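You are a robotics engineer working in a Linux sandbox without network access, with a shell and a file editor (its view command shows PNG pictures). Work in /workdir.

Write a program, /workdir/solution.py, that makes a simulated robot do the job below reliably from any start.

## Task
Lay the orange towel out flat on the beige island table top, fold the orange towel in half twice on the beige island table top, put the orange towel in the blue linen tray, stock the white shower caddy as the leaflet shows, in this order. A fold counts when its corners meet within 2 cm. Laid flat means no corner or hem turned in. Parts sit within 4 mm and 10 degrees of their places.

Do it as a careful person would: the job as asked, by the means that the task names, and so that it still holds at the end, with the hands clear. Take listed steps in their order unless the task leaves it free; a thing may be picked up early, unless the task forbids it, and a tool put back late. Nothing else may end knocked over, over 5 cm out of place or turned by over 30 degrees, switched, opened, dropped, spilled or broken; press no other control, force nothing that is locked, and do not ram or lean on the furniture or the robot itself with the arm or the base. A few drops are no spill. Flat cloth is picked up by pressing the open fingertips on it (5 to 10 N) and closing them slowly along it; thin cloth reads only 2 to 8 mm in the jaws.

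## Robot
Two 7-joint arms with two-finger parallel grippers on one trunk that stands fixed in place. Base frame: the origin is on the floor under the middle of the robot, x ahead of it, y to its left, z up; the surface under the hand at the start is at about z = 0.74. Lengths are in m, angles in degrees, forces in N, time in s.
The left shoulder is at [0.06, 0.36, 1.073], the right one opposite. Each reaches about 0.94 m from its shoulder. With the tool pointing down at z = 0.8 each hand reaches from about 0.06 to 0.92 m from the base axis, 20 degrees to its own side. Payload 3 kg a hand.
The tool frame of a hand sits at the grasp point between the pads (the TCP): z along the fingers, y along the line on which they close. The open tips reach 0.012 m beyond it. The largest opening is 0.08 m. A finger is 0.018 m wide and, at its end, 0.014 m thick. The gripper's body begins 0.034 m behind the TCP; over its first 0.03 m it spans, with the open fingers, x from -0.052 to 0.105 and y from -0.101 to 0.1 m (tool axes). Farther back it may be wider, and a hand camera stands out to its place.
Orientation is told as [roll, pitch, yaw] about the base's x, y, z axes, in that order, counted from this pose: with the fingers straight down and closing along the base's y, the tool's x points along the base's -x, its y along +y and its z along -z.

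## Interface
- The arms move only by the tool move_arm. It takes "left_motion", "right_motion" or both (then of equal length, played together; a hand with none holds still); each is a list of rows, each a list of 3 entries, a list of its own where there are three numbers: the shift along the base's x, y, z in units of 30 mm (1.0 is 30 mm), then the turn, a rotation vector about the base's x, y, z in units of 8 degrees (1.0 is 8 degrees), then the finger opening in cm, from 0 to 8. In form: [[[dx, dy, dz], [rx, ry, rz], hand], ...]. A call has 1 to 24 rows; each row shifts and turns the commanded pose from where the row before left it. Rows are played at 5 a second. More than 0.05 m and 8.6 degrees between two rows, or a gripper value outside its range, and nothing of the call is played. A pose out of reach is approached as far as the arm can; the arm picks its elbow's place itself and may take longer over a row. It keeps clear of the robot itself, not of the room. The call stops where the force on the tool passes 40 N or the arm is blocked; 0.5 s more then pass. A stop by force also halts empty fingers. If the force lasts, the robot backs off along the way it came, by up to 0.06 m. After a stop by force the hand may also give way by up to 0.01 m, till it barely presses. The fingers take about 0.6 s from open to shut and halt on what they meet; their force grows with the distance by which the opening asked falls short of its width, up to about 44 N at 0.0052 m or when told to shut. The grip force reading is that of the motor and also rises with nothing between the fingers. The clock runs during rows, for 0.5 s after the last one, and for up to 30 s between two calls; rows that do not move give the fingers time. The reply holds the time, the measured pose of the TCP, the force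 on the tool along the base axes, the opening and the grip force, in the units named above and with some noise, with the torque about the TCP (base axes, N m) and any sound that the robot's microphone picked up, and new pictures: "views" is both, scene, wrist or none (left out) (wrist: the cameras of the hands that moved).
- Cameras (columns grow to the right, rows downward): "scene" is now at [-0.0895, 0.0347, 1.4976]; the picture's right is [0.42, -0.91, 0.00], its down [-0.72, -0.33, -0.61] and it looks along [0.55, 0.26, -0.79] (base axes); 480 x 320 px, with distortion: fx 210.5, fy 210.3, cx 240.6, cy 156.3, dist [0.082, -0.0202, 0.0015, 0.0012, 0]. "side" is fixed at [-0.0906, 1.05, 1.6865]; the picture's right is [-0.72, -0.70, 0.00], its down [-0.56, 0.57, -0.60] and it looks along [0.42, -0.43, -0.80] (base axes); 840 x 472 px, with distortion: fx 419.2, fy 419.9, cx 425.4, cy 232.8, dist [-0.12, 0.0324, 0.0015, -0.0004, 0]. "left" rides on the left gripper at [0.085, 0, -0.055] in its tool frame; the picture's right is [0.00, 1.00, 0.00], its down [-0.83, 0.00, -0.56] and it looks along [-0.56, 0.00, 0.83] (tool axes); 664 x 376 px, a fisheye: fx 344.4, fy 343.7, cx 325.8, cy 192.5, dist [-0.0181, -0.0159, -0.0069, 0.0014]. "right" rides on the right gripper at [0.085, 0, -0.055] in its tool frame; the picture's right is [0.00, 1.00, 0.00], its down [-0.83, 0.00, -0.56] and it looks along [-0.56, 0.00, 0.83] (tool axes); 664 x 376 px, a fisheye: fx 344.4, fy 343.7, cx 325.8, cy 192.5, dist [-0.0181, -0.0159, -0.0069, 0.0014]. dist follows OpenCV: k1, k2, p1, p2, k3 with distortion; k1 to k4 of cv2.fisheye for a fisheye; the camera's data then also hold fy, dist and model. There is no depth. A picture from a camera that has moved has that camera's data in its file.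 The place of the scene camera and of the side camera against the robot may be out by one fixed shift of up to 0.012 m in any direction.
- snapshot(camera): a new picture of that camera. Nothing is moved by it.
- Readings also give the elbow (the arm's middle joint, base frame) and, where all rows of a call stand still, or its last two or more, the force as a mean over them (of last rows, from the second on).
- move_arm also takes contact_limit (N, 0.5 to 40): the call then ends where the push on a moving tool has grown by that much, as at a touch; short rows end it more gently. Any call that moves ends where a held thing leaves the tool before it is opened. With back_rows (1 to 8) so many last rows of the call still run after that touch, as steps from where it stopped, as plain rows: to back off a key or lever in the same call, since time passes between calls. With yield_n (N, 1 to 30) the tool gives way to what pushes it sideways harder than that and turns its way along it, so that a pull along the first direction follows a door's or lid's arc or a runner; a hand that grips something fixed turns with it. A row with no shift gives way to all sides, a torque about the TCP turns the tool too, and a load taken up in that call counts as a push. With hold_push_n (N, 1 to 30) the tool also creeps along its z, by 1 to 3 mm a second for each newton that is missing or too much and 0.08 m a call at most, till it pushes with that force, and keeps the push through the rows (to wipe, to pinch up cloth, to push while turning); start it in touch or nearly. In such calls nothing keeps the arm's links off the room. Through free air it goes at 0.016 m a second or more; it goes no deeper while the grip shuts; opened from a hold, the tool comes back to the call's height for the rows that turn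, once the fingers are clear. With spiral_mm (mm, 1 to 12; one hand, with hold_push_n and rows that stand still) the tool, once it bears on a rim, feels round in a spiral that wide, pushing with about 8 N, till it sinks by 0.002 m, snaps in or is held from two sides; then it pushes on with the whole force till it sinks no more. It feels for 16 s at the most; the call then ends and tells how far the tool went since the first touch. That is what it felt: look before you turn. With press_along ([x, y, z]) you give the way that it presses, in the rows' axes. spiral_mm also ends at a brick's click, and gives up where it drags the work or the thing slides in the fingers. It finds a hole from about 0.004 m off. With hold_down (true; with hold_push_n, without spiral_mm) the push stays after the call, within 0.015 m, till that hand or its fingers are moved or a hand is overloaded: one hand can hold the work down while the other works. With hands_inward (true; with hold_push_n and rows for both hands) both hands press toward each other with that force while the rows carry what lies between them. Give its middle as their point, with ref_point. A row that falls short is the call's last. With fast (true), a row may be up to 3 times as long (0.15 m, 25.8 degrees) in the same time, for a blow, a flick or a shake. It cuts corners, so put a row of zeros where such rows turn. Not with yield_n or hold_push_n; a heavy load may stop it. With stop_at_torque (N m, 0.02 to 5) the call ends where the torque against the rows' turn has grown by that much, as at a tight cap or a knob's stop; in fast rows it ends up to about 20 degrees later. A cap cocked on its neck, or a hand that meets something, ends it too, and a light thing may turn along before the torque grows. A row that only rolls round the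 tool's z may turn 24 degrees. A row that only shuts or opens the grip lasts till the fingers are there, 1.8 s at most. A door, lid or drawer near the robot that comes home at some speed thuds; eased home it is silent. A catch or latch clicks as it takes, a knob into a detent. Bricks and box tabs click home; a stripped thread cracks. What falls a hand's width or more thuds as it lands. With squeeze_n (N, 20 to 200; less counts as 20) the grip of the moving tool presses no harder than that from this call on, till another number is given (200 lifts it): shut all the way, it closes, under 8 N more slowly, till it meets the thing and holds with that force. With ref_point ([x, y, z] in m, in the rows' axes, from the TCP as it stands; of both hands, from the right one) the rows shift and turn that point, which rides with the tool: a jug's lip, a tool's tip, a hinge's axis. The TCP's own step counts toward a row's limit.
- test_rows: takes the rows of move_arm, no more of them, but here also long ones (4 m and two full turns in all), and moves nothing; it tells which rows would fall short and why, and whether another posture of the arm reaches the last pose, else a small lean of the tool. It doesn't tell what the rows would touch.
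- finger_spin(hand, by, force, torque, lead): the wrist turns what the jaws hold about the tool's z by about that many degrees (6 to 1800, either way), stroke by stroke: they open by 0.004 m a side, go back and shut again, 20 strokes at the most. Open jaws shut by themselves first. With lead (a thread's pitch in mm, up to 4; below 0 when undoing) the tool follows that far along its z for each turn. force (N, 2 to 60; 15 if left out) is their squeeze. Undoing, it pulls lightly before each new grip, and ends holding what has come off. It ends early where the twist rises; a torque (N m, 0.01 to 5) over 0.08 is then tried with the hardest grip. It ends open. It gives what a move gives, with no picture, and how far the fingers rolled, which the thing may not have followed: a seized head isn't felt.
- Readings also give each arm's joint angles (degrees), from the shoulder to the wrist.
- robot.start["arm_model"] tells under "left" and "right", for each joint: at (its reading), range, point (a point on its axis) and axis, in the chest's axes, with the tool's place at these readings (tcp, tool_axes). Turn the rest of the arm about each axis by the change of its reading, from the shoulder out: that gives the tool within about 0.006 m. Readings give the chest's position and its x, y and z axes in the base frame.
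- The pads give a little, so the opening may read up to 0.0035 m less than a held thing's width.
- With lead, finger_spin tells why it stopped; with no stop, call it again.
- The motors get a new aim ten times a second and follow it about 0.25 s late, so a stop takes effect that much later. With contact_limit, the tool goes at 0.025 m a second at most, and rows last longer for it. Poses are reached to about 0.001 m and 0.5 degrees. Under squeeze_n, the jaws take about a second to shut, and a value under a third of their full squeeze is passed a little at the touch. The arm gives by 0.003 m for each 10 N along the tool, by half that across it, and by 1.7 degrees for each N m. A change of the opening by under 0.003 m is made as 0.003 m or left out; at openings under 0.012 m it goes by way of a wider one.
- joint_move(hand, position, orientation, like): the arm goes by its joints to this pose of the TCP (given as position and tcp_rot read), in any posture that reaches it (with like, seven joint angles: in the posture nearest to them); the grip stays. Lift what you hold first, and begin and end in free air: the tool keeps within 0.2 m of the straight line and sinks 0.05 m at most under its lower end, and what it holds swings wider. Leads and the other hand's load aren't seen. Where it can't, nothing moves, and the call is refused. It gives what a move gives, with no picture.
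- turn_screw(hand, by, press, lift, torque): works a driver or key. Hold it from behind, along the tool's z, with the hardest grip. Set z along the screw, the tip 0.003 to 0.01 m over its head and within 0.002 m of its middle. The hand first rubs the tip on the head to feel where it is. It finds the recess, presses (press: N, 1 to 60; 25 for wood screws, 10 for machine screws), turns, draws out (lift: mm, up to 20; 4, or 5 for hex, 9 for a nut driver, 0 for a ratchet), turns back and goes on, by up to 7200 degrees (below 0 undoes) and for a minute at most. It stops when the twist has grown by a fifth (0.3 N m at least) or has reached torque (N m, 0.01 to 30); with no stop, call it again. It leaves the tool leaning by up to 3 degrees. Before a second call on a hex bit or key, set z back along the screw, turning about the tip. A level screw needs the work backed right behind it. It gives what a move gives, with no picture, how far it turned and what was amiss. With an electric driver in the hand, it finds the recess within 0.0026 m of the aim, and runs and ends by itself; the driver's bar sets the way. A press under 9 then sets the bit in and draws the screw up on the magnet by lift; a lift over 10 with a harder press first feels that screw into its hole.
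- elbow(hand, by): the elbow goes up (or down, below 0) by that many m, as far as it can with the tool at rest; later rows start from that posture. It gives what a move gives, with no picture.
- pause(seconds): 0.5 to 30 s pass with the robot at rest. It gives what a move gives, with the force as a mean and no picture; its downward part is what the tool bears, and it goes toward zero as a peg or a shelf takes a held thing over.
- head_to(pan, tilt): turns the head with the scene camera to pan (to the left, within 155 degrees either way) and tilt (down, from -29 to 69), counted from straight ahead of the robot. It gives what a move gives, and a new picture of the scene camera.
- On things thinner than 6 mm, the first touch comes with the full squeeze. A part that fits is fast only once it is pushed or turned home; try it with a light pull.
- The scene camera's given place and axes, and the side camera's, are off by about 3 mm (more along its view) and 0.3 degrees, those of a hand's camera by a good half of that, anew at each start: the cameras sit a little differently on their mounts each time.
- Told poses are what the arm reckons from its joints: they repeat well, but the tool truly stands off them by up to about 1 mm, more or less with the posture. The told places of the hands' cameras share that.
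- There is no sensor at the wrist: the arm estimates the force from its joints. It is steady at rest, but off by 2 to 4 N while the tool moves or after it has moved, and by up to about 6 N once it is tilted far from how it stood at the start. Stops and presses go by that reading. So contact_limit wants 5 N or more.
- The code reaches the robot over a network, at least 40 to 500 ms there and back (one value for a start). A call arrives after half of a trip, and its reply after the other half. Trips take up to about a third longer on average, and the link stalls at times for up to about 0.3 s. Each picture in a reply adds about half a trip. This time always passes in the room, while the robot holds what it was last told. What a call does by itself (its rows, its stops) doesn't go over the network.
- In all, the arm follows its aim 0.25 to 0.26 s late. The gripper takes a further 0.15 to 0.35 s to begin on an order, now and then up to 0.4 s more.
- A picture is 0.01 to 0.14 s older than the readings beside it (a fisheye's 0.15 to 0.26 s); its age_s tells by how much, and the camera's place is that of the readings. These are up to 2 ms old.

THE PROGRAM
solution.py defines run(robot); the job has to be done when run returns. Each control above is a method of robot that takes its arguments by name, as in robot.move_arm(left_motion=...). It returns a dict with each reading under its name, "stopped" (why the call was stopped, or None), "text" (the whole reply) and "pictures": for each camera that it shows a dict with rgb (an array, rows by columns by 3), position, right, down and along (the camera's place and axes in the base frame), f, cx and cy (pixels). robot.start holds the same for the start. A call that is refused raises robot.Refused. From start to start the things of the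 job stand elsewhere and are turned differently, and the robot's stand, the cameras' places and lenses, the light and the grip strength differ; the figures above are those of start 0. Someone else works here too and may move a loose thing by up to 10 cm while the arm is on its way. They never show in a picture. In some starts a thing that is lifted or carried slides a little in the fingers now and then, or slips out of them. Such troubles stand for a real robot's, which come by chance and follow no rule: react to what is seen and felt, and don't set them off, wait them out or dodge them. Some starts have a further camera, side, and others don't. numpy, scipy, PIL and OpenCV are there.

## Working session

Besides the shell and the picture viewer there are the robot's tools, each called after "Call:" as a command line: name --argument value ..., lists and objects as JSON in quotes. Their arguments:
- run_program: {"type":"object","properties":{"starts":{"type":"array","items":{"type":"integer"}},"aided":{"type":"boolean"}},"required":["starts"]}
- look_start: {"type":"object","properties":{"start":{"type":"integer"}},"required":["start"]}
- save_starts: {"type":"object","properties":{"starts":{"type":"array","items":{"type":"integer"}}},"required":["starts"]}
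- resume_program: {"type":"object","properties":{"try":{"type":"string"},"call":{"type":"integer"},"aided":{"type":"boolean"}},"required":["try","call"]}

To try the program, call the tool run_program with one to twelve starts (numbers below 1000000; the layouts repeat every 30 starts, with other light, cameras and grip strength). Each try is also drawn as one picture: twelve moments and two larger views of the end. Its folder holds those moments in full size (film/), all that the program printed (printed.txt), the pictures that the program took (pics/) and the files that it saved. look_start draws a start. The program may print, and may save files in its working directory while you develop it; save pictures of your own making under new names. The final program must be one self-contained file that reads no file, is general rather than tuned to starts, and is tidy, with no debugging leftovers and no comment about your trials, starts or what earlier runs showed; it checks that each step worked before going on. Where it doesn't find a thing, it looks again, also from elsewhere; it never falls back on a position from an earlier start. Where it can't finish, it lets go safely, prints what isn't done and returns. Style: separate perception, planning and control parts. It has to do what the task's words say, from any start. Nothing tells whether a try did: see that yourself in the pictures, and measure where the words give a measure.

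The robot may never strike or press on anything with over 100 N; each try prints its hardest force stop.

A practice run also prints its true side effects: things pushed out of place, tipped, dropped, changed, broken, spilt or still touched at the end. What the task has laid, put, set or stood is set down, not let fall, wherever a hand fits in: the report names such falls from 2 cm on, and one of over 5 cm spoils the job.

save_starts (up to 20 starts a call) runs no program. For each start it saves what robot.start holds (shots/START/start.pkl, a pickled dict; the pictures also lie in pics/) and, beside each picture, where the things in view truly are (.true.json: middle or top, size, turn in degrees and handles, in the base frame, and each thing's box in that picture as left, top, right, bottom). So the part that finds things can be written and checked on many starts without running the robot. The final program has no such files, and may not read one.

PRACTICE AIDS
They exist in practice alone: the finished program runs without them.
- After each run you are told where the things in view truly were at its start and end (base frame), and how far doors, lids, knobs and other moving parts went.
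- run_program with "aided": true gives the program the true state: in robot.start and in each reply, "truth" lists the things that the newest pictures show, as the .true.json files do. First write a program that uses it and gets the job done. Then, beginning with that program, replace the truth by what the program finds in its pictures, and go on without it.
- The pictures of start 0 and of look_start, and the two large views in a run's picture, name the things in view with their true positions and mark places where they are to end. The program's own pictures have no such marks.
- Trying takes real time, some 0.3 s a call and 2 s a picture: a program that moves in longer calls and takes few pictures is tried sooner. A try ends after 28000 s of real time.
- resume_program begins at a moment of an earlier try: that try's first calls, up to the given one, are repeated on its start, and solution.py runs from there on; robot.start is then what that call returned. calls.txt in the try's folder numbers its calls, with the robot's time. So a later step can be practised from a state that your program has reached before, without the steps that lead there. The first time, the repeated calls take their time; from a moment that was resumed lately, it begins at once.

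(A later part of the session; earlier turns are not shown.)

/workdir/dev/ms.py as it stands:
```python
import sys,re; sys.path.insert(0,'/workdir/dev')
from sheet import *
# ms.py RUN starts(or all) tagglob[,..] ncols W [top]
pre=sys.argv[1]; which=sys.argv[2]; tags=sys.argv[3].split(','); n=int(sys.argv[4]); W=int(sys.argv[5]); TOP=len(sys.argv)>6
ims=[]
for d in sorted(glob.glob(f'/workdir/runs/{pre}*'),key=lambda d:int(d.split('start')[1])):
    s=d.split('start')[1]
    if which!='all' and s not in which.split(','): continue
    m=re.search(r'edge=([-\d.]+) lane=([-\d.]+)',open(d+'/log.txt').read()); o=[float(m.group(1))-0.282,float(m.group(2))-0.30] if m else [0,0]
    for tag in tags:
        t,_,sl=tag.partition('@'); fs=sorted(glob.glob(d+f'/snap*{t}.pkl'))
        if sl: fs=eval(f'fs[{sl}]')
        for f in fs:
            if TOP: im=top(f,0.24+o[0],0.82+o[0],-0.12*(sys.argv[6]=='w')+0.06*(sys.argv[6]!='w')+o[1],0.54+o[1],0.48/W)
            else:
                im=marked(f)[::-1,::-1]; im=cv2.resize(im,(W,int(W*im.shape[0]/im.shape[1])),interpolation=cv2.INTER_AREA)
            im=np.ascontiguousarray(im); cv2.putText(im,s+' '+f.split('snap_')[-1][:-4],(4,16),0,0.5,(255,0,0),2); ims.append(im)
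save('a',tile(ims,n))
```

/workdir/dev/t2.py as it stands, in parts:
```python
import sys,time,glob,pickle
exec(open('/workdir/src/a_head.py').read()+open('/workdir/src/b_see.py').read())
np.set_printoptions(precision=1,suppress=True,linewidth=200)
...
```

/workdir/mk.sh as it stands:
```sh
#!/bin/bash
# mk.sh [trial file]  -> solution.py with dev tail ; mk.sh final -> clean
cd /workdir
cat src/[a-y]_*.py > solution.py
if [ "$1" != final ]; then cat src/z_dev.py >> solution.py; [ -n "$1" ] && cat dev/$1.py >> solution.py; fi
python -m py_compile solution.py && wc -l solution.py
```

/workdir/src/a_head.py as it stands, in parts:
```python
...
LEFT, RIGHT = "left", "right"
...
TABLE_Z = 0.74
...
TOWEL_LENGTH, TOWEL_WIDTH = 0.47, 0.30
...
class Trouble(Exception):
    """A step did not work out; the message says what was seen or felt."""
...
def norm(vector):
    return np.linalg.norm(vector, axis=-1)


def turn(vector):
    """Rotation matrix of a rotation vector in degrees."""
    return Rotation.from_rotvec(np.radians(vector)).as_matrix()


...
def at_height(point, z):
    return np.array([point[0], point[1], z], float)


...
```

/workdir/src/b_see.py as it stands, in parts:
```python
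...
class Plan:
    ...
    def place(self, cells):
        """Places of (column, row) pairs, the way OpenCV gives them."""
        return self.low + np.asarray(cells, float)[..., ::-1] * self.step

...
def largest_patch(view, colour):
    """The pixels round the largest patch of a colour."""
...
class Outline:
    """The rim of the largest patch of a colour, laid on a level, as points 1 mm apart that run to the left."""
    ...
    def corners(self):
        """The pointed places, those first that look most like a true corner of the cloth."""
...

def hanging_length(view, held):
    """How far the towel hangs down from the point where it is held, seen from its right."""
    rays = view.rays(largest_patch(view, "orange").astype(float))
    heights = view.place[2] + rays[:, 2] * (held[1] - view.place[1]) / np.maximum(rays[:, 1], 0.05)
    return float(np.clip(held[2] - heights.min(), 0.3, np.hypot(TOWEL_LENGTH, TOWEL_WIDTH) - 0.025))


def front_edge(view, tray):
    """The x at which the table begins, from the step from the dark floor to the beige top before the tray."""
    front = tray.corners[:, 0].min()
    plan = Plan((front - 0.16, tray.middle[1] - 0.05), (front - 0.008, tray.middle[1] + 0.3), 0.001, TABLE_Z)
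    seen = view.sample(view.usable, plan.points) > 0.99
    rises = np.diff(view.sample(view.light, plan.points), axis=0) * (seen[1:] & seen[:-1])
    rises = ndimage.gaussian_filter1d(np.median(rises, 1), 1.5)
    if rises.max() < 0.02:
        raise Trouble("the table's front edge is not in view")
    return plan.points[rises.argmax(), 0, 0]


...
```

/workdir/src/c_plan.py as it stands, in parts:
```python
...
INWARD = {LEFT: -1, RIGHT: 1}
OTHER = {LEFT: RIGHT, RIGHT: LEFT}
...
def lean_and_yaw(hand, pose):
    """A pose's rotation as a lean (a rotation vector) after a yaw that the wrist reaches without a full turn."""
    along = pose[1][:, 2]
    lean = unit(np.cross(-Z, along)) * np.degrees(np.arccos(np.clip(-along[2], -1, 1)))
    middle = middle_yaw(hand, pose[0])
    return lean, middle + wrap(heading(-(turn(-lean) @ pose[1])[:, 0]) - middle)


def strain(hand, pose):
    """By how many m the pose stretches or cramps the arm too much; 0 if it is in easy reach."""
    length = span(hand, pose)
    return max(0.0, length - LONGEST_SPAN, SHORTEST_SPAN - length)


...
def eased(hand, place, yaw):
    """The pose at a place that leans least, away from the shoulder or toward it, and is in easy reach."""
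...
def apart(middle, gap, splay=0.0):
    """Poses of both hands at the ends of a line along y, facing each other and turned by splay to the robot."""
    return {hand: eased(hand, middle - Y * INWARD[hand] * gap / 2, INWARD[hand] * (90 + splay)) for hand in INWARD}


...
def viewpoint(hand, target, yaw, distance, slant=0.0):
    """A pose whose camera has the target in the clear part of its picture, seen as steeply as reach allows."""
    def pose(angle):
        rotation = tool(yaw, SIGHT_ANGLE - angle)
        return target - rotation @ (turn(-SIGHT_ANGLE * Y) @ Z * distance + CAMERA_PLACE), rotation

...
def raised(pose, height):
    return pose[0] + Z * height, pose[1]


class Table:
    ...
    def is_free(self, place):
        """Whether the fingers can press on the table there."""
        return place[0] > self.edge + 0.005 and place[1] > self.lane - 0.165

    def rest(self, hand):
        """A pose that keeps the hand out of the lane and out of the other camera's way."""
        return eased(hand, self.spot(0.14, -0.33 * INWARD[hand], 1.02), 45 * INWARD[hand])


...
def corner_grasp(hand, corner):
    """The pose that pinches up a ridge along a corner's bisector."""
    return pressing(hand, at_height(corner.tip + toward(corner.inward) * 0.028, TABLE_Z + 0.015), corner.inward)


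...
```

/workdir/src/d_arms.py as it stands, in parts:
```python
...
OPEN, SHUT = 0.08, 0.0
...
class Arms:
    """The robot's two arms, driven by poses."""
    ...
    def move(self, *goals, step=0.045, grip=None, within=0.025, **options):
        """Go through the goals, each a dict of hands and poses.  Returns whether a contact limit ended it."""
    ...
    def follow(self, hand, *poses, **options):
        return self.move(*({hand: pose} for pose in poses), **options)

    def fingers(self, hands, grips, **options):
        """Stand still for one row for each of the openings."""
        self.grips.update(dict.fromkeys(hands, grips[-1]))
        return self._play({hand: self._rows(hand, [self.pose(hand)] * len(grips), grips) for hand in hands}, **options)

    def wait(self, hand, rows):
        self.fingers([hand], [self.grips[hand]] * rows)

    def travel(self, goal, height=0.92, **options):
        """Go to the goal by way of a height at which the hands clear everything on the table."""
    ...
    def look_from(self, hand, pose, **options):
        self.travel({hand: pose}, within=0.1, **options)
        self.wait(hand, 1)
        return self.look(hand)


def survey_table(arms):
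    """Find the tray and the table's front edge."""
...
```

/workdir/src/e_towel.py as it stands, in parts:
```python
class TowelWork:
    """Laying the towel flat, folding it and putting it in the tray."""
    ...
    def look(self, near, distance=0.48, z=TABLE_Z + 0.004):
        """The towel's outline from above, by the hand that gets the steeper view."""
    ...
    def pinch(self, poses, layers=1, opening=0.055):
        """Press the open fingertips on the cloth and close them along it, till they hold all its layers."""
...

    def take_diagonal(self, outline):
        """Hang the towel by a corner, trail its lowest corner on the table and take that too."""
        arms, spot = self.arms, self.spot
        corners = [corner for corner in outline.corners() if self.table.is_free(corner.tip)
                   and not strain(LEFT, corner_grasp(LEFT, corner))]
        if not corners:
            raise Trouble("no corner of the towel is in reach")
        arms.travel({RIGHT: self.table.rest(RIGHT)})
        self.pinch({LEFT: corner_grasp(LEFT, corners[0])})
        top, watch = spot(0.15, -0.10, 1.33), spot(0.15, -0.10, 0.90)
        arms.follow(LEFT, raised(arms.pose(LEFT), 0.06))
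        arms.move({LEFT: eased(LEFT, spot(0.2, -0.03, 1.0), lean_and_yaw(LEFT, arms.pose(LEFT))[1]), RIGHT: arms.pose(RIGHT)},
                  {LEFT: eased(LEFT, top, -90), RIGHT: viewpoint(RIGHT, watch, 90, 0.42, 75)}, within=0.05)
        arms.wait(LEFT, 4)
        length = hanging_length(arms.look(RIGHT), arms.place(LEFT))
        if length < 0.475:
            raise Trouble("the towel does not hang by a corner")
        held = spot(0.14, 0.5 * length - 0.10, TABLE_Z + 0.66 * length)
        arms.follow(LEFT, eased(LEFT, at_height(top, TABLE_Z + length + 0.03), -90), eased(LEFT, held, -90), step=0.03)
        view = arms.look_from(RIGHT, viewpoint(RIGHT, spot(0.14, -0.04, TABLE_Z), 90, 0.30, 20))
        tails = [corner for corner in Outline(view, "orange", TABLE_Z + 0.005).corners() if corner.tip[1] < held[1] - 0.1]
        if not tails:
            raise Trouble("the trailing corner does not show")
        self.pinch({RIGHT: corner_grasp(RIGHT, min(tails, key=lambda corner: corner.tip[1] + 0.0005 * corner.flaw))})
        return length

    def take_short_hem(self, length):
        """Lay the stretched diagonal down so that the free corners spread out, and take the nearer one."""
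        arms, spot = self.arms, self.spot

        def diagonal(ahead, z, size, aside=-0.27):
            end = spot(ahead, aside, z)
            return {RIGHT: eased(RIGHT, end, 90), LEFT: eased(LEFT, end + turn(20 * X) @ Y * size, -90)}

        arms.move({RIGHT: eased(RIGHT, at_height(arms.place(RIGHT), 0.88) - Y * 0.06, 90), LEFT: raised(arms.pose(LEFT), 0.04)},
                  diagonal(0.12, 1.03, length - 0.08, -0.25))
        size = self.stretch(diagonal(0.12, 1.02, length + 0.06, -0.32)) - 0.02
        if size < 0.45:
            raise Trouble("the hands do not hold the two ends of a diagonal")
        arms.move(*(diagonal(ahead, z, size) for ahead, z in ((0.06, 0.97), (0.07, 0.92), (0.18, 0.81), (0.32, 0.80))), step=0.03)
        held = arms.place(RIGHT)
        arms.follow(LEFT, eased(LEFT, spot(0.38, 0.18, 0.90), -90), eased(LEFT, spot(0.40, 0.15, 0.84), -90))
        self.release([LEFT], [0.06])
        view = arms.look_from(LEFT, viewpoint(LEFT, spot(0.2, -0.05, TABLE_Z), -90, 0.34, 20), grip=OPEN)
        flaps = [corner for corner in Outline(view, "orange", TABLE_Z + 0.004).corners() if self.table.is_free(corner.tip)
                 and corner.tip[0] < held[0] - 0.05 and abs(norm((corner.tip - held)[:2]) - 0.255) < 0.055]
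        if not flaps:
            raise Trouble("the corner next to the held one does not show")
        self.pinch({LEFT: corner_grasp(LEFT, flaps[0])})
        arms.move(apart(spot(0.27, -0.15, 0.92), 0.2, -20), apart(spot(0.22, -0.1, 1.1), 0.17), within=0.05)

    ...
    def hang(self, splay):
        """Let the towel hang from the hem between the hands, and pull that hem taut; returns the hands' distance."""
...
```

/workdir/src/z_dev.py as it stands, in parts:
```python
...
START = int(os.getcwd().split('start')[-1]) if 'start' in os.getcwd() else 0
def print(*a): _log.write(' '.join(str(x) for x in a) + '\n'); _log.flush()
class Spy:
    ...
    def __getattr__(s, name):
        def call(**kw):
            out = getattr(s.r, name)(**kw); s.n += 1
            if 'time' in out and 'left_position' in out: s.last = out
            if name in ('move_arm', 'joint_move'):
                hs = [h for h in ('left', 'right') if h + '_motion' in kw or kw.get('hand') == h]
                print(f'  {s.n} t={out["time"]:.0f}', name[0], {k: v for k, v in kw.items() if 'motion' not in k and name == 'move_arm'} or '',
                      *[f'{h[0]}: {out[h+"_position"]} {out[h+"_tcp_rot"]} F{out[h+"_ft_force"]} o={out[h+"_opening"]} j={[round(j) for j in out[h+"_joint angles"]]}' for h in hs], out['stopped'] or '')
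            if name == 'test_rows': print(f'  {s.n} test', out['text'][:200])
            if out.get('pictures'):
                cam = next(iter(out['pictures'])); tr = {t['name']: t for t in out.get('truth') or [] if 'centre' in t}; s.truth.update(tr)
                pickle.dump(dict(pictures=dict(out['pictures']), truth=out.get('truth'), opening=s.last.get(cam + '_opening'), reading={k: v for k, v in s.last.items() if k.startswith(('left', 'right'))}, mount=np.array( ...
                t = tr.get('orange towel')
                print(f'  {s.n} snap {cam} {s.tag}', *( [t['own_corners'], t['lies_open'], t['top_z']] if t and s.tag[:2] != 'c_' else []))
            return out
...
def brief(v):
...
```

View /workdir/tmp/a.png

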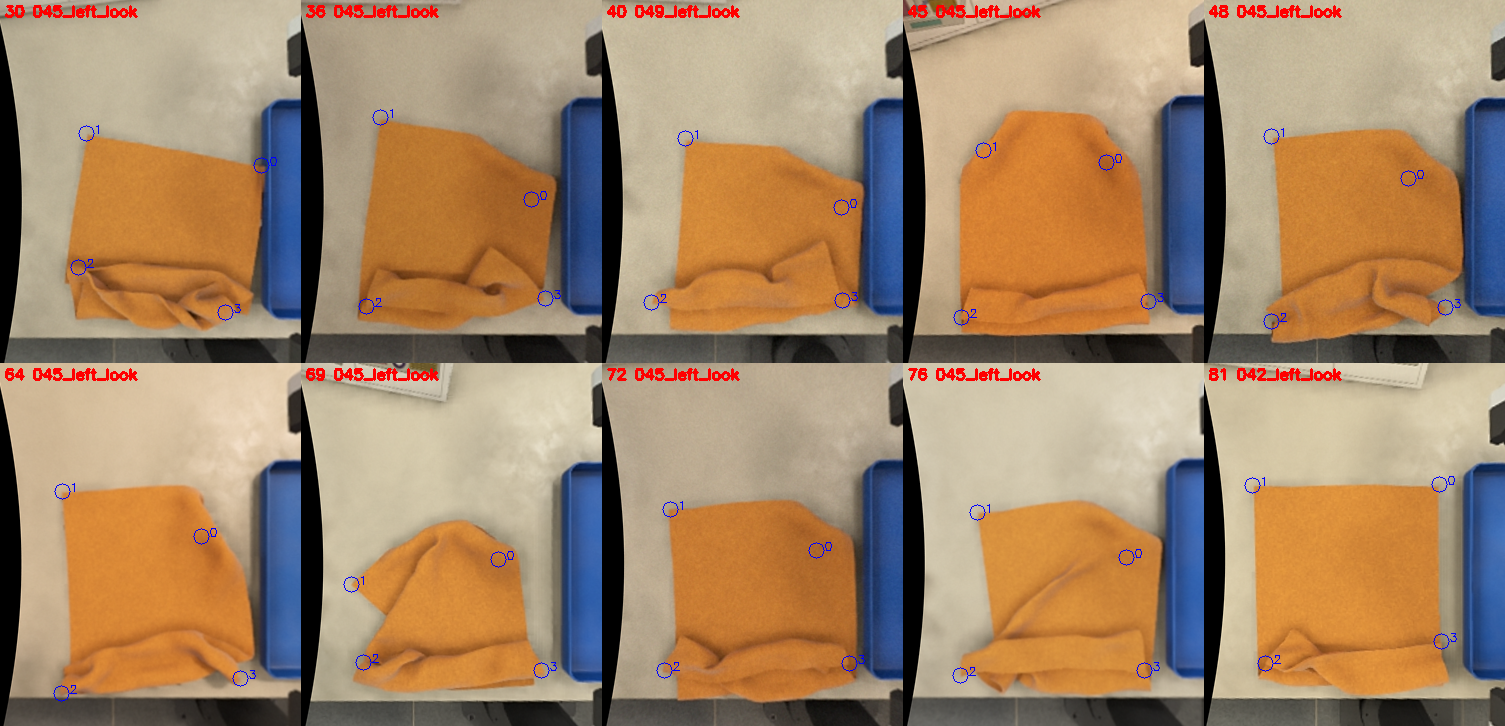

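```bash
cd /workdir; grep -B7 -m1 '! take_corners' runs/031_start81/log.txt | cut -c1-330; echo; for s in 87 72 40; do grep -B5 -m1 '! pinch' runs/031_start$s/log.txt | cut -c1-300; done; echo; grep -B4 -m1 '! lay_toward' runs/031_start30/log.txt | cut -c1-330;  grep -B3 -m1 '! take_diagonal: the left' runs/031_start40/log.txt | cut -c1-330; grep -B3 -m1 '! take_short_hem: the left hand lost' runs/031_start45/log.txt | cut -c1-330; grep -h 'force' runs/031_start30/log.txt | cut -c1-400; python dev/ms.py 031 30,36,45,52,72,87 'take_diagonal' 6 250
```

```text
CORNERS [([0.672, 0.36], -135, 12), ([0.671, 0.069], 134, 13), ([0.364, 0.052], 58, 19), ([0.37, 0.353], -52, 30)]
> take_corners {left: C([0.672 0.36 ] -135 12), right: C([0.671 0.069] 134 13)} real=268
> pinch {left: P([0.6524, 0.3401, 0.755] z=[0.0, 0.0, -1.0] x=45.3), right: P([0.6519, 0.0893, 0.755] z=[0.0, 0.0, -1.0] x=-46.2)} real=268
  43 t=87 m  l: [0.6531, 0.339, 0.8183] [0.0, 0.1, -134.5] F[-0.6, 0.1, -0.5] o=0.0547 j=[-28, 35, 30, 116, -29, 36, -113] r: [0.6517, 0.0879, 0.8182] [-0.2, -0.1, 133.5] F[0.4, -1.1, -0.2] o=0.0547 j=[37, 53, 1, 76, -1, 51, -96] 
  44 t=88 m  l: [0.6522, 0.3403, 0.758] [0.0, 0.1, -134.6] F[0.7, 0.7, -1.0] o=0.0547 j=[-24, 42, 25, 114, -33, 31, -111] r: [0.6519, 0.0891, 0.758] [0.1, -0.3, 134.0] F[0.1, -0.7, -1.1] o=0.0547 j=[37, 60, 0, 72, 1, 48, -97] 
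  45 t=95 m {'hold_push_n': 8} l: [0.6536, 0.3384, 0.7559] [0.2, 0.2, -134.9] F[-2.1, -1.9, 8.8] o=0.0035 j=[-24, 42, 25, 114, -34, 31, -111] r: [0.6525, 0.0916, 0.7554] [-0.3, -0.1, 134.0] F[0.6, 2.0, 8.1] o=0.0082 j=[37, 60, 0, 71, 0, 48, -97] 
  46 t=96 m  l: [0.64, 0.3381, 0.8413] [-0.2, -0.2, -134.7] F[-0.6, 0.8, 0.0] o=0.0 j=[-30, 30, 32, 120, -26, 37, -115] r: [0.639, 0.0915, 0.8391] [0.2, -0.1, 134.1] F[-0.3, -0.3, -1.3] o=0.0046 j=[37, 49, 1, 79, 0, 52, -96] stopped in row 4 (left hand): the held thing left the tool; the commanded pose is now the measured one
! take_corners: the left hand lost what it held

  33 t=68 m  l: [0.6357, -0.064, 1.0004] [0.0, 2.8, -90.2] F[-2.3, 0.5, 0.6] o=0.0796 j=[29, 35, 10, 78, -9, 69, -49] 
  34 t=69 m  l: [0.6356, -0.065, 1.0005] [0.0, 2.8, -90.2] F[-2.2, 1.1, 0.5] o=0.0796 j=[29, 35, 10, 78, -9, 69, -49] 
  35 snap left take_short_hem [[0.738, 0.084, 0.743], [0.883, 0.125, 0.761], [0.621, -0.114, 0.743], [0.764, -0.344, 0.789]] 0.37 0.799
> pinch {left: P([0.6483, -0.1177, 0.755] z=[0.0, 0.0, -1.0] x=171.0)} real=196
  36 t=72 m  l: [0.6457, -0.1092, 0.9006] [0.5, 0.2, -22.4] F[-5.5, 1.3, 1.1] o=0.0544 j=[39, 48, 0, 72, -1, 61, 17] 
! pinch: the left hand fell short of its goal
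  67 t=142 m  l: [0.4807, 0.2881, 1.0011] [-0.2, 3.1, -90.1] F[2.5, -0.4, -1.5] o=0.0799 j=[-7, -16, 18, 146, 2, 50, -82] 
  68 t=143 m  l: [0.4807, 0.2881, 1.0011] [-0.2, 3.2, -90.1] F[2.5, -0.5, -1.6] o=0.0799 j=[-7, -16, 18, 146, 2, 50, -82] 
  69 snap left take_short_hem [[0.57, 0.423, 0.743], [0.674, 0.494, 0.746], [0.456, 0.215, 0.743], [0.598, 0.002, 0.785]] 0.52 0.813
> pinch {left: P([0.4859, 0.2134, 0.755] z=[0.0, 0.0, -1.0] x=170.3)} real=454
  70 t=146 m  l: [0.4855, 0.2194, 0.8891] [0.3, 0.0, -15.3] F[1.3, 0.0, -0.6] o=0.0551 j=[-10, 2, 28, 147, -3, 30, 5] 
! pinch: the left hand fell short of its goal
  85 t=198 m  l: [0.5803, 0.2378, 1.0002] [0.2, 3.0, -89.7] F[-0.6, 0.3, 0.9] o=0.0799 j=[66, 4, -52, 126, 1, 52, -77] 
  86 t=199 m  l: [0.5803, 0.2378, 1.0002] [0.2, 3.0, -89.7] F[-0.6, 0.2, 0.9] o=0.0799 j=[66, 4, -52, 126, 1, 52, -77] 
  87 snap left take_short_hem [[0.683, -0.04, 0.786], [0.584, 0.148, 0.743], [0.774, 0.451, 0.756], [0.649, 0.424, 0.743]] 0.53 0.792
> pinch {left: P([0.6125, 0.1458, 0.755] z=[0.0, 0.0, -1.0] x=175.1)} real=592
  88 t=202 m  l: [0.6055, 0.1647, 0.9057] [0.3, 0.3, -22.6] F[-0.6, -0.1, 1.8] o=0.0551 j=[68, 28, -50, 119, 29, 46, -22] 
! pinch: the left hand fell short of its goal

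  76 t=158 m {'contact_limit': 5} l: [0.464, 0.4247, 1.27] [0.1, -0.1, -90.2] F[-0.1, -0.1, -0.7] o=0.0067 j=[18, -28, -20, 115, -9, 91, -90] r: [0.4647, 0.1718, 1.2701] [-2.3, -3.4, 90.1] F[1.8, 2.1, 1.0] o=0.0041 j=[76, 26, -36, 58, 16, 96, -44] stopped in row 2 (right hand): the force on the tool changed by as much as was ask
< stretch 0.2529
< hang 0.2469
  77 t=161 m  l: [0.6177, 0.4223, 1.2003] [-0.1, 0.0, -89.7] F[-0.4, -0.9, -0.6] o=0.0067 j=[18, 0, -24, 100, 0, 81, -96] r: [0.6172, 0.1755, 1.201] [-12.7, -11.4, 91.4] F[1.3, 2.5, -0.9] o=0.0 j=[62, 37, -32, 56, 20, 75, -54] stopped in row 8 (right hand): the held thing left the tool; the commanded pose is now the measured one
! lay_toward_robot: the right hand lost what it held
  53 t=125 m {'hold_push_n': 8} l: [0.6697, 0.3396, 0.7558] [0.3, 0.0, -140.6] F[1.9, -0.3, 8.3] o=0.0065 j=[-137, -52, 138, 108, 53, 41, -171] 
  54 t=126 m  l: [0.6688, 0.34, 0.813] [0.2, -0.1, -140.6] F[1.4, 1.6, 1.8] o=0.0054 j=[-133, -46, 133, 110, 48, 46, -169] 
  55 t=130 m  l: [0.5512, 0.182, 1.1935] [-0.1, -0.1, -110.9] F[0.4, 0.0, 1.1] o=0.0 j=[-63, -28, 68, 108, 26, 84, -111] r: [0.5259, -0.1243, 1.0322] [10.4, -28.7, 68.8] F[-0.5, 0.2, 0.9] o=0.0799 j=[27, -5, -7, 134, 40, 46, -78] stopped in row 12 (left hand): the held thing left the tool; the commanded pose is now the measured 
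! take_diagonal: the left hand lost what it held
  103 t=215 m  l: [0.5125, 0.2436, 0.758] [-0.1, -0.1, -13.2] F[1.3, -1.7, 0.4] o=0.0554 j=[-57, 58, 62, 134, -82, 50, 52] 
  104 t=221 m {'hold_push_n': 8} l: [0.5138, 0.2425, 0.7553] [0.0, -0.3, -13.3] F[0.1, -0.8, 7.7] o=0.0075 j=[-56, 58, 62, 133, -83, 49, 53] 
  105 t=223 m  l: [0.5456, 0.2543, 0.925] [-0.1, 0.4, -70.6] F[2.0, -0.4, -0.7] o=0.0 j=[-71, 56, 88, 132, -64, 67, -16] r: [0.5464, 0.0549, 0.9293] [-0.1, -0.1, 70.8] F[-2.2, -0.2, 1.1] o=0.0061 j=[61, 27, -23, 106, 13, 50, -39] stopped in row 8 (left hand): the held thing left the tool; the commanded pose is now the measured o
! take_short_hem: the left hand lost what it held
  23 t=40 m {'hold_push_n': 8} r: [0.3655, 0.2048, 0.7519] [0.0, 0.1, 101.3] F[2.0, 1.3, 1.5] o=0.0058 j=[66, 45, -5, 103, 6, 32, -44] stopped in row 4 (right hand): the force on the tool passed its limit at 40 N (the readings are from after the stop); the commanded pose is now the measured one
  25 t=46 m {'contact_limit': 5} l: [0.4045, 0.5307, 1.2189] [-0.1, -0.5, -90.1] F[-0.1, -4.6, -2.8] o=0.0041 j=[-38, -32, 8, 127, 5, 84, -121] r: [0.4034, -0.015, 1.0218] [0.1, -0.1, 90.0] F[0.4, 5.9, 2.4] o=0.0032 j=[58, -7, -13, 134, -2, 53, -43] stopped in row 2 (left hand): the force on the tool changed by as much as was asked; the commanded pose now lies on the row's line, as far along as th
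  39 t=77 m {'contact_limit': 5} l: [0.4638, 0.4124, 1.2705] [-0.2, 0.2, -90.0] F[-1.0, -1.4, -0.4] o=0.0049 j=[-12, -26, 3, 116, 1, 90, -99] r: [0.4642, 0.1849, 1.2704] [-3.8, -4.7, 90.6] F[1.3, 2.7, 0.7] o=0.0032 j=[59, 24, -8, 58, 3, 92, -38] stopped in row 1 (right hand): the force on the tool changed by as much as was asked; the commanded pose now lies on the row's line, as far along as the t
  62 t=127 m {'contact_limit': 5} l: [0.4043, 0.525, 1.2165] [0.1, 0.0, -90.0] F[0.0, -4.1, -3.4] o=0.0046 j=[-28, -32, 2, 128, 1, 83, -117] r: [0.4047, -0.0097, 1.0229] [-0.2, -0.2, 90.0] F[0.6, 5.6, 1.0] o=0.0043 j=[89, -9, -42, 134, -7, 53, -39] stopped in row 2 (left hand): the force on the tool changed by as much as was asked; the commanded pose now lies on the row's line, as far along as the
  76 t=158 m {'contact_limit': 5} l: [0.464, 0.4247, 1.27] [0.1, -0.1, -90.2] F[-0.1, -0.1, -0.7] o=0.0067 j=[18, -28, -20, 115, -9, 91, -90] r: [0.4647, 0.1718, 1.2701] [-2.3, -3.4, 90.1] F[1.8, 2.1, 1.0] o=0.0041 j=[76, 26, -36, 58, 16, 96, -44] stopped in row 2 (right hand): the force on the tool changed by as much as was asked; the commanded pose now lies on the row's line, as far along as the
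```

View /workdir/tmp/a.png

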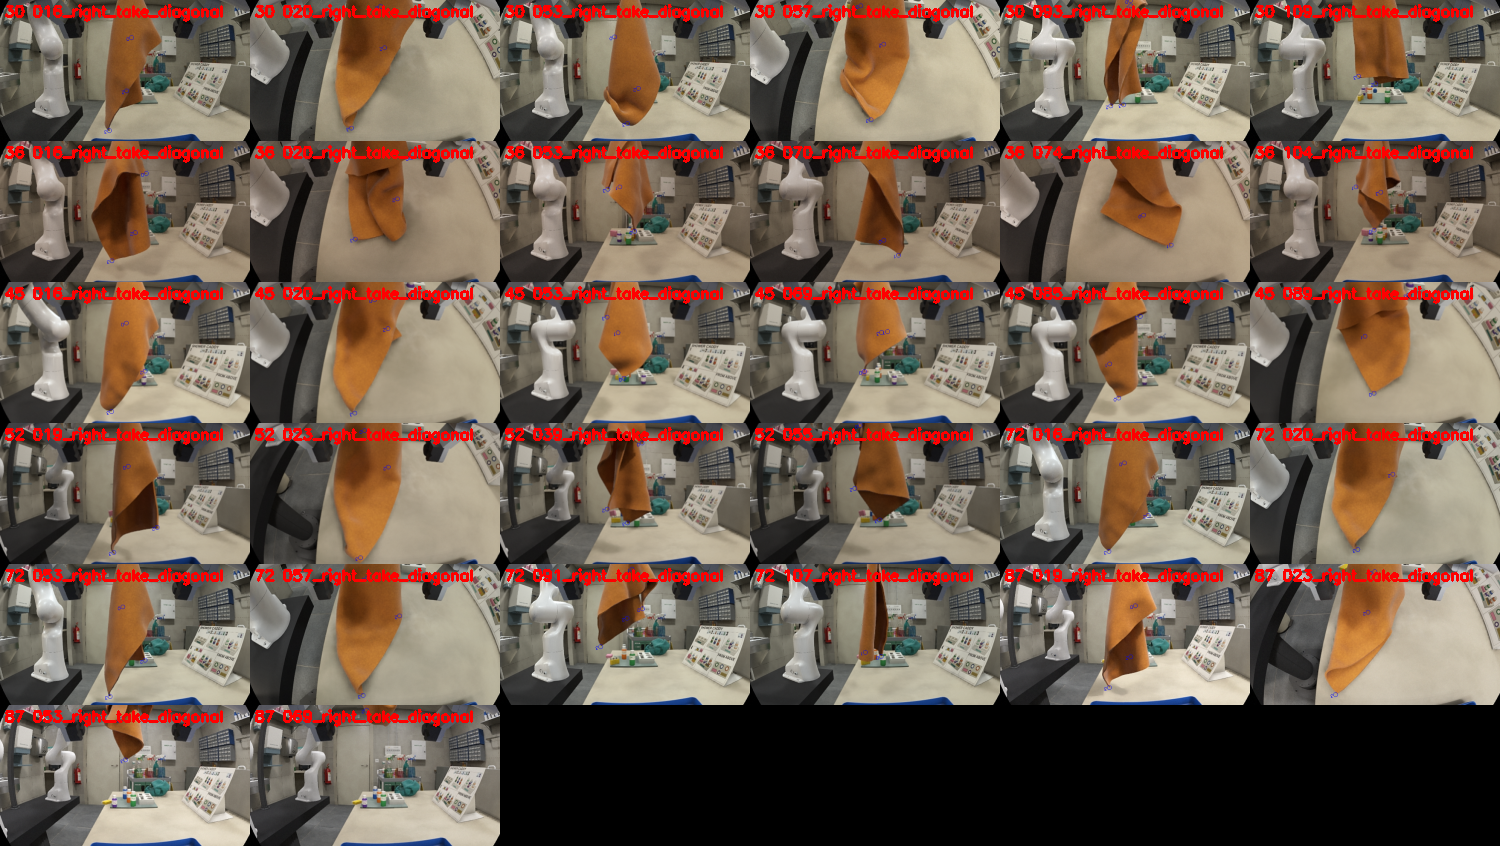

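```bash
cd /workdir; sed -n '68,72p' runs/031_start72/calls.txt | cut -c1-600; grep -h -A2 '> pinch {left' runs/031_start*/log.txt | grep -A1 -E 'x=-?1[5-7][0-9]' | grep -v '^--' | cut -c1-150 | head -50; grep -h 'snap left take_short' runs/031_start*/log.txt | wc -l
```

```text
68 142.7 s move_arm
69 142.8 s snapshot
70 145.5 s move_arm
71 146.5 s move_arm
72 147.3 s move_arm
> pinch {left: P([0.5447, 0.2335, 0.755] z=[0.0, 0.0, -1.0] x=164.9)} real=172
  33 t=61 m  l: [0.5452, 0.2329, 0.8185] [0.0, 0.1, -15.0] F[-0.1, 0.1, 0.2] o=0.0551 j=[-12, 22, 24, 136, -20, 26, 14] 
> pinch {left: P([0.5001, 0.238, 0.755] z=[0.0, 0.0, -1.0] x=165.2)} real=435
  70 t=142 m  l: [0.5006, 0.238, 0.8179] [0.0, 0.1, -14.6] F[-1.3, -1.2, -0.4] o=0.0551 j=[-7, 16, 20, 145, -15, 21, 12] 
> pinch {left: P([0.3482, 0.283, 0.755] z=[-0.09, -0.02, -1.0] x=-169.8)} real=704
  103 t=219 m  l: [0.3482, 0.2831, 0.8188] [0.2, 5.1, 10.2] F[0.7, -1.4, -0.5] o=0.0551 j=[26, -2, -11, 171, 6, 16, 20] 
> pinch {left: P([0.5235, 0.231, 0.755] z=[0.0, 0.0, -1.0] x=165.4)} real=206
  33 t=72 m  l: [0.523, 0.2304, 0.8177] [0.3, 0.2, -14.5] F[1.6, 0.9, -0.4] o=0.0551 j=[-3, 18, 17, 140, -14, 23, 12] 
> pinch {left: P([0.4486, 0.2048, 0.755] z=[0.0, 0.0, -1.0] x=-178.8)} real=624
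  87 t=197 m  l: [0.4486, 0.206, 0.8825] [0.1, -0.2, -0.3] F[1.2, 1.6, 0.4] o=0.0546 j=[36, -1, -14, 153, -1, 28, 22] 
> pinch {left: P([0.6014, 0.187, 0.755] z=[0.0, 0.0, -1.0] x=169.9)} real=241
  37 t=81 m  l: [0.6015, 0.187, 0.8177] [0.3, -0.1, -10.2] F[0.2, -2.4, 2.9] o=0.0547 j=[-10, 30, 26, 122, -25, 33, 25] 
> pinch {left: P([0.6125, 0.1458, 0.755] z=[0.0, 0.0, -1.0] x=175.1)} real=592
  88 t=202 m  l: [0.6055, 0.1647, 0.9057] [0.3, 0.3, -22.6] F[-0.6, -0.1, 1.8] o=0.0551 j=[68, 28, -50, 119, 29, 46, -22] 
> pinch {left: P([0.51, 0.236, 0.755] z=[0.0, 0.0, -1.0] x=-168.1)} real=662
  99 t=225 m  l: [0.5106, 0.2342, 0.8173] [0.2, -0.1, 11.7] F[-0.6, 1.0, 2.5] o=0.0551 j=[42, 18, -24, 143, 19, 22, 14] 
> pinch {left: P([0.5573, 0.1447, 0.755] z=[0.0, 0.0, -1.0] x=-173.1)} real=841
  122 t=275 m  l: [0.5612, 0.1628, 0.9038] [0.4, 0.3, -11.4] F[0.6, 0.9, 0.6] o=0.0547 j=[76, 22, -54, 128, 26, 42, -8] 
> pinch {left: P([0.5016, 0.235, 0.755] z=[0.0, 0.0, -1.0] x=166.8)} real=183
  33 t=66 m  l: [0.5009, 0.2346, 0.8181] [-0.2, 0.0, -13.0] F[1.1, -1.0, -0.2] o=0.0547 j=[-32, 22, 43, 143, -36, 25, 28] 
> pinch {left: P([0.3282, 0.2533, 0.755] z=[-0.16, 0.08, -0.98] x=153.6)} real=409
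  63 t=131 m  l: [0.3276, 0.2536, 0.8174] [0.1, 10.2, -26.5] F[-0.9, 0.0, -0.1] o=0.0551 j=[-93, 5, 110, 169, -17, 24, 7] 
> pinch {left: P([0.513, 0.2426, 0.755] z=[0.0, 0.0, -1.0] x=167.0)} real=700
  102 t=213 m  l: [0.5123, 0.2412, 0.8176] [0.2, 0.2, -13.1] F[0.5, -0.3, 1.1] o=0.0554 j=[-63, 54, 72, 136, -74, 53, 49] 
> pinch {left: P([0.5696, 0.1782, 0.755] z=[0.0, 0.0, -1.0] x=168.2)} real=164
  33 t=58 m  l: [0.5695, 0.178, 0.8191] [0.0, 0.0, -11.8] F[0.8, -0.3, 0.1] o=0.0551 j=[-4, 26, 22, 128, -20, 29, 22] 
> pinch {left: P([0.5495, 0.1806, 0.755] z=[0.0, 0.0, -1.0] x=168.0)} real=410
  70 t=139 m  l: [0.5488, 0.1797, 0.8178] [0.0, 0.1, -11.8] F[0.4, 0.1, 0.2] o=0.0545 j=[-9, 25, 27, 132, -24, 28, 25] 
> pinch {left: P([0.5255, -0.0649, 0.755] z=[0.0, 0.0, -1.0] x=166.0)} real=228
  49 t=95 m  l: [0.525, -0.0664, 0.8176] [0.4, 0.2, -13.7] F[-1.4, 1.0, -1.1] o=0.0552 j=[29, 36, 14, 108, -14, 38, 38] 
> pinch {left: P([0.5185, 0.2799, 0.755] z=[0.0, 0.0, -1.0] x=171.0)} real=197
  33 t=72 m  l: [0.5174, 0.2789, 0.8187] [-0.1, 0.0, -9.4] F[1.3, 0.1, 0.5] o=0.0547 j=[-8, 16, 16, 144, -12, 21, 10] 
> pinch {left: P([0.4684, 0.2529, 0.755] z=[0.0, 0.0, -1.0] x=-169.8)} real=489
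  70 t=168 m  l: [0.4708, 0.2649, 0.8979] [0.6, 0.3, -4.5] F[-1.0, -1.7, 0.7] o=0.055 j=[-10, -3, 23, 152, 1, 31, 8] 
> pinch {left: P([0.4995, 0.2857, 0.755] z=[0.0, 0.0, -1.0] x=169.4)} real=982
  137 t=323 m  l: [0.4996, 0.2863, 0.8184] [-0.1, 0.2, -10.4] F[-0.5, 0.1, -0.2] o=0.055 j=[30, 14, -18, 147, 13, 20, -10] 
> pinch {left: P([0.4574, 0.2725, 0.755] z=[0.0, 0.0, -1.0] x=174.4)} real=1258
  174 t=413 m  l: [0.458, 0.2727, 0.817] [-0.4, 0.0, -5.8] F[0.0, 0.4, -1.6] o=0.0546 j=[15, 10, -2, 154, 3, 16, 4] 
> pinch {left: P([0.515, 0.2839, 0.755] z=[0.0, 0.0, -1.0] x=169.8)} real=1548
  211 t=507 m  l: [0.5128, 0.2873, 0.89] [0.2, 0.3, -16.7] F[0.3, -0.1, -0.8] o=0.0545 j=[14, 4, -5, 145, 0, 32, -8] 
> pinch {left: P([0.5101, 0.2421, 0.755] z=[0.0, 0.0, -1.0] x=175.6)} real=196
  33 t=66 m  l: [0.5099, 0.242, 0.8186] [0.1, 0.1, -4.5] F[0.6, -0.1, -1.4] o=0.0551 j=[-20, 19, 31, 143, -25, 23, 28] 
> pinch {left: P([0.4793, 0.2333, 0.755] z=[0.0, 0.0, -1.0] x=175.2)} real=471
  70 t=144 m  l: [0.4795, 0.2323, 0.8188] [-0.1, 0.1, -4.9] F[1.0, 0.4, -0.8] o=0.0551 j=[-3, 13, 18, 148, -12, 19, 21] 
> pinch {left: P([0.4868, 0.2107, 0.755] z=[0.0, 0.0, -1.0] x=178.7)} real=930
  131 t=269 m  l: [0.4864, 0.225, 0.9039] [0.6, 0.2, -19.2] F[0.7, -0.4, -1.9] o=0.0551 j=[60, 0, -42, 147, -1, 33, 0] 
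> pinch {left: P([0.4844, 0.228, 0.755] z=[0.0, 0.0, -1.0] x=171.4)} real=189
  33 t=66 m  l: [0.4834, 0.2275, 0.8181] [0.0, -0.2, -8.4] F[0.9, 0.1, 0.6] o=0.0551 j=[-17, 16, 30, 147, -23, 20, 26] 
> pinch {left: P([0.4859, 0.2134, 0.755] z=[0.0, 0.0, -1.0] x=170.3)} real=454
  70 t=146 m  l: [0.4855, 0.2194, 0.8891] [0.3, 0.0, -15.3] F[1.3, 0.0, -0.6] o=0.0551 j=[-10, 2, 28, 147, -3, 30, 5] 
29
```

```bash
cd /workdir; grep -h ' j ' runs/031_start*/log.txt | head -8 | cut -c1-200; python - <<'EOF'
p='src/e_towel.py'; s=open(p).read()
a=s.index("    def take_diagonal("); b=s.index("    def take_short_hem(")
s=s[:a]+'''    def take_diagonal(self, outline):
        """Pick the towel up and pass it from hand to hand by its lowest corner, till they hold a diagonal."""
        arms = self.arms
        grasps = ((hand, corner_grasp(hand, corner)) for corner in outline.corners() for hand in INWARD
                  if self.table.is_free(corner.tip))
        holder, grasp = next((each for each in grasps if not strain(*each)), (None, None))
        if holder is None:
            raise Trouble("no part of the towel's rim is in reach")
        arms.travel({OTHER[holder]: self.table.rest(OTHER[holder])})
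        self.pinch({holder: grasp})
        for _ in range(4):
            length = self.take_lowest_corner(holder)
            arms.move({hand: raised(arms.pose(hand), 0.04 if hand == holder else 0.12) for hand in INWARD})
            if length > 0.48:
                return length
            arms.move(apart(self.spot(0.16, -0.06, 1.15), min(0.3, length - 0.1)), within=0.05)
            arms.fingers([holder], [OPEN])
            arms.follow(holder, raised(arms.pose(holder), 0.05), self.table.rest(holder), within=0.05)
            holder = OTHER[holder]
        raise Trouble("the towel does not come to hang by a corner")

    def take_lowest_corner(self, holder):
        """Trail the hanging towel's end on the table and pinch it; returns how far down it hung."""
        arms, spot, taker, away = self.arms, self.spot, OTHER[holder], -INWARD[holder]
        yaw, aside = -90 * away, -0.03 - 0.03 * away
        arms.follow(holder, raised(arms.pose(holder), 0.06))
        arms.move({holder: eased(holder, spot(0.2, -0.03, max(1.0, arms.place(holder)[2])), lean_and_yaw(holder, arms.pose(holder))[1]),
                   taker: arms.pose(taker)},
                  {holder: eased(holder, spot(0.16, aside, 1.33), yaw), taker: viewpoint(taker, spot(0.16, aside, 0.92), -yaw, 0.42, 75)},
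                  within=0.06)
        arms.wait(holder, 4)
        length = hanging_length(arms.look(taker), arms.place(holder))
        held = spot(0.16, aside + 0.5 * length * away, TABLE_Z + 0.66 * length)
        arms.follow(holder, eased(holder, spot(0.16, aside, TABLE_Z + length + 0.03), yaw), eased(holder, held, yaw), step=0.03)
        view = arms.look_from(taker, viewpoint(taker, spot(0.16, aside, TABLE_Z), -yaw, 0.31, 20))
        tails = [corner for corner in Outline(view, "orange", TABLE_Z + 0.005).corners()
                 if (held - corner.tip)[1] * away > 0.08 and self.table.is_free(corner.tip)]
        if not tails:
            raise Trouble("the trailing corner does not show")
        self.pinch({taker: corner_grasp(taker, min(tails, key=lambda corner: corner.tip[1] * away + 0.0005 * corner.flaw))})
        return length

'''+s[b:]
s=s.replace('''        def diagonal(ahead, z, size, aside=-0.27):
            end = spot(ahead, aside, z)
            return {RIGHT: eased(RIGHT, end, 90), LEFT: eased(LEFT, end + turn(20 * X) @ Y * size, -90)}

        arms.move({RIGHT: eased(RIGHT, at_height(arms.place(RIGHT), 0.88) - Y * 0.06, 90), LEFT: raised(arms.pose(LEFT), 0.04)},
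                  diagonal(0.12, 1.03, length - 0.08, -0.25))
''','''        def diagonal(ahead, z, size, aside=-0.27):
            end = spot(ahead, aside, z)
            return {RIGHT: eased(RIGHT, end, max(90, 70 + 170 * ahead)), LEFT: eased(LEFT, end + turn(20 * X) @ Y * size, -90)}

        arms.move(diagonal(0.12, 1.03, length - 0.08, -0.25))
''')
open(p,'w').write(s)
p='src/b_see.py'; s=open(p).read()
a=s.index("def hanging_length("); b=s.index("def front_edge(")
s=s[:a]+'''def hanging_length(view, held):
    """How far the towel hangs down from the point where it is held, seen from its side."""
    try:
        rays = view.rays(largest_patch(view, "orange").astype(float))
    except Trouble:
        return 0.25
    heights = view.place[2] + rays[:, 2] * abs(held[1] - view.place[1]) / np.maximum(np.abs(rays[:, 1]), 0.05)
    return float(np.clip(held[2] - heights.min(), 0.25, np.hypot(TOWEL_LENGTH, TOWEL_WIDTH) - 0.025))


'''+s[b:]
open(p,'w').write(s)
p='src/z_dev.py'; s=open(p).read()
s=s.replace("out['stopped'] or '')\n","(out['stopped'] or '')[:90])\n                extra = [l for l in out['text'].split('\\n') if not l.startswith(('time', 'left_', 'right_', 'chest', 'head', 'stopped', 'truth')) and l.strip()]\n                if extra and not out['stopped']: print('    TEXT', ' | '.join(extra)[:300])\n")
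open(p,'w').write(s)
EOF
cat > dev/x3.py <<'EOF'
VAR = {'slow': ([(0.42,1.23),(0.34,1.185),(0.12,1.12),(0.04,1.0),(0.03,0.9)], 0.03),
       'fast': ([(0.42,1.23),(0.34,1.185),(0.12,1.12),(0.04,1.0),(0.03,0.9)], 0.049),
       'low': ([(0.42,1.23),(0.34,1.17),(0.12,1.04),(0.02,0.9)], 0.04),
       'high': ([(0.42,1.22),(0.38,1.19),(0.08,1.15),(0.02,1.05),(0.02,0.9)], 0.04)}
def trial(robot):
    arms = Arms(robot); table = survey_table(arms); print(brief(table))
    w = TowelWork(arms, table); spot = table.spot
    o = w.look(spot(0.22, 0.02, 0))
    if START % 2:
        cs = o.corners(); o.corners = lambda: cs[1 + START // 2 % 2:]
    w.take_short_hem(w.take_diagonal(o))
    gap = w.hang(0)
    names = list(VAR); names = names[START % 4:] + names[:START % 4]
    for name in names:
        path, step = VAR[name]
        arms.move(apart(spot(0.18, 0, 1.27), gap), apart(spot(path[0][0], 0, path[0][1]), gap), within=0.1)
        arms.wait(LEFT, 2)
        arms.move(*(apart(spot(a, 0, z), gap) for a, z in path[1:]), step=step, within=0.1)
        t = [t for t in robot.snapshot(camera='scene')['truth'] if t['name'] == 'orange towel']
        c = np.array(t[0]['own_corners']); c = c[np.argsort(c[:, 2])[:2]]; c = c[np.argsort(c[:, 1])]
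        print('LAY', name, f'{norm(c[0]-c[1]):.3f}', (c - spot(0, 0, 0.74)).round(3).tolist())
        arms.move(apart(spot(0.1, 0, 1.1), gap), within=0.1)
EOF
./mk.sh x3
```

```text
  80 t=166 j  r: [0.4245, -0.0317, 1.0197] [0.1, -0.2, 45.0] F[1.2, 1.9, 1.3] o=0.08 j=[40, -6, 1, 134, 0, 52, -3] 
  96 t=201 j  r: [0.4249, -0.0313, 1.0203] [0.0, 0.0, 45.1] F[1.1, 0.5, -0.6] o=0.08 j=[44, -6, -2, 134, 0, 52, -3] 
  56 t=126 j  r: [0.4189, -0.029, 1.0201] [-0.1, 0.2, 45.2] F[-1.7, 0.2, -3.6] o=0.0798 j=[44, -6, -1, 134, 0, 53, -2] 
  90 t=202 j  l: [0.4176, 0.631, 1.0198] [0.1, -0.1, -44.9] F[1.5, 0.3, 0.1] o=0.0796 j=[20, -23, -55, 141, -23, 55, -65] 
  58 t=134 j  r: [0.5197, -0.0766, 1.0197] [-0.1, 0.1, 45.0] F[-0.8, -0.2, -0.1] o=0.0799 j=[31, 2, 1, 124, 0, 54, -13] 
  61 t=140 j  l: [0.5195, 0.5842, 1.02] [0.1, 0.0, -44.9] F[1.6, 0.2, 1.1] o=0.0799 j=[27, -5, -52, 130, -5, 53, -68] 
  91 t=207 j  l: [0.5191, 0.5839, 1.0201] [0.0, 0.0, -44.9] F[0.6, 0.6, 2.3] o=0.0799 j=[31, -5, -56, 130, -5, 53, -67] 
  56 t=118 j  r: [0.4194, -0.0289, 1.0199] [0.1, 0.1, 44.9] F[-0.7, -0.1, 1.8] o=0.0797 j=[42, -6, 0, 134, 0, 52, -2] 
1351 solution.py
```

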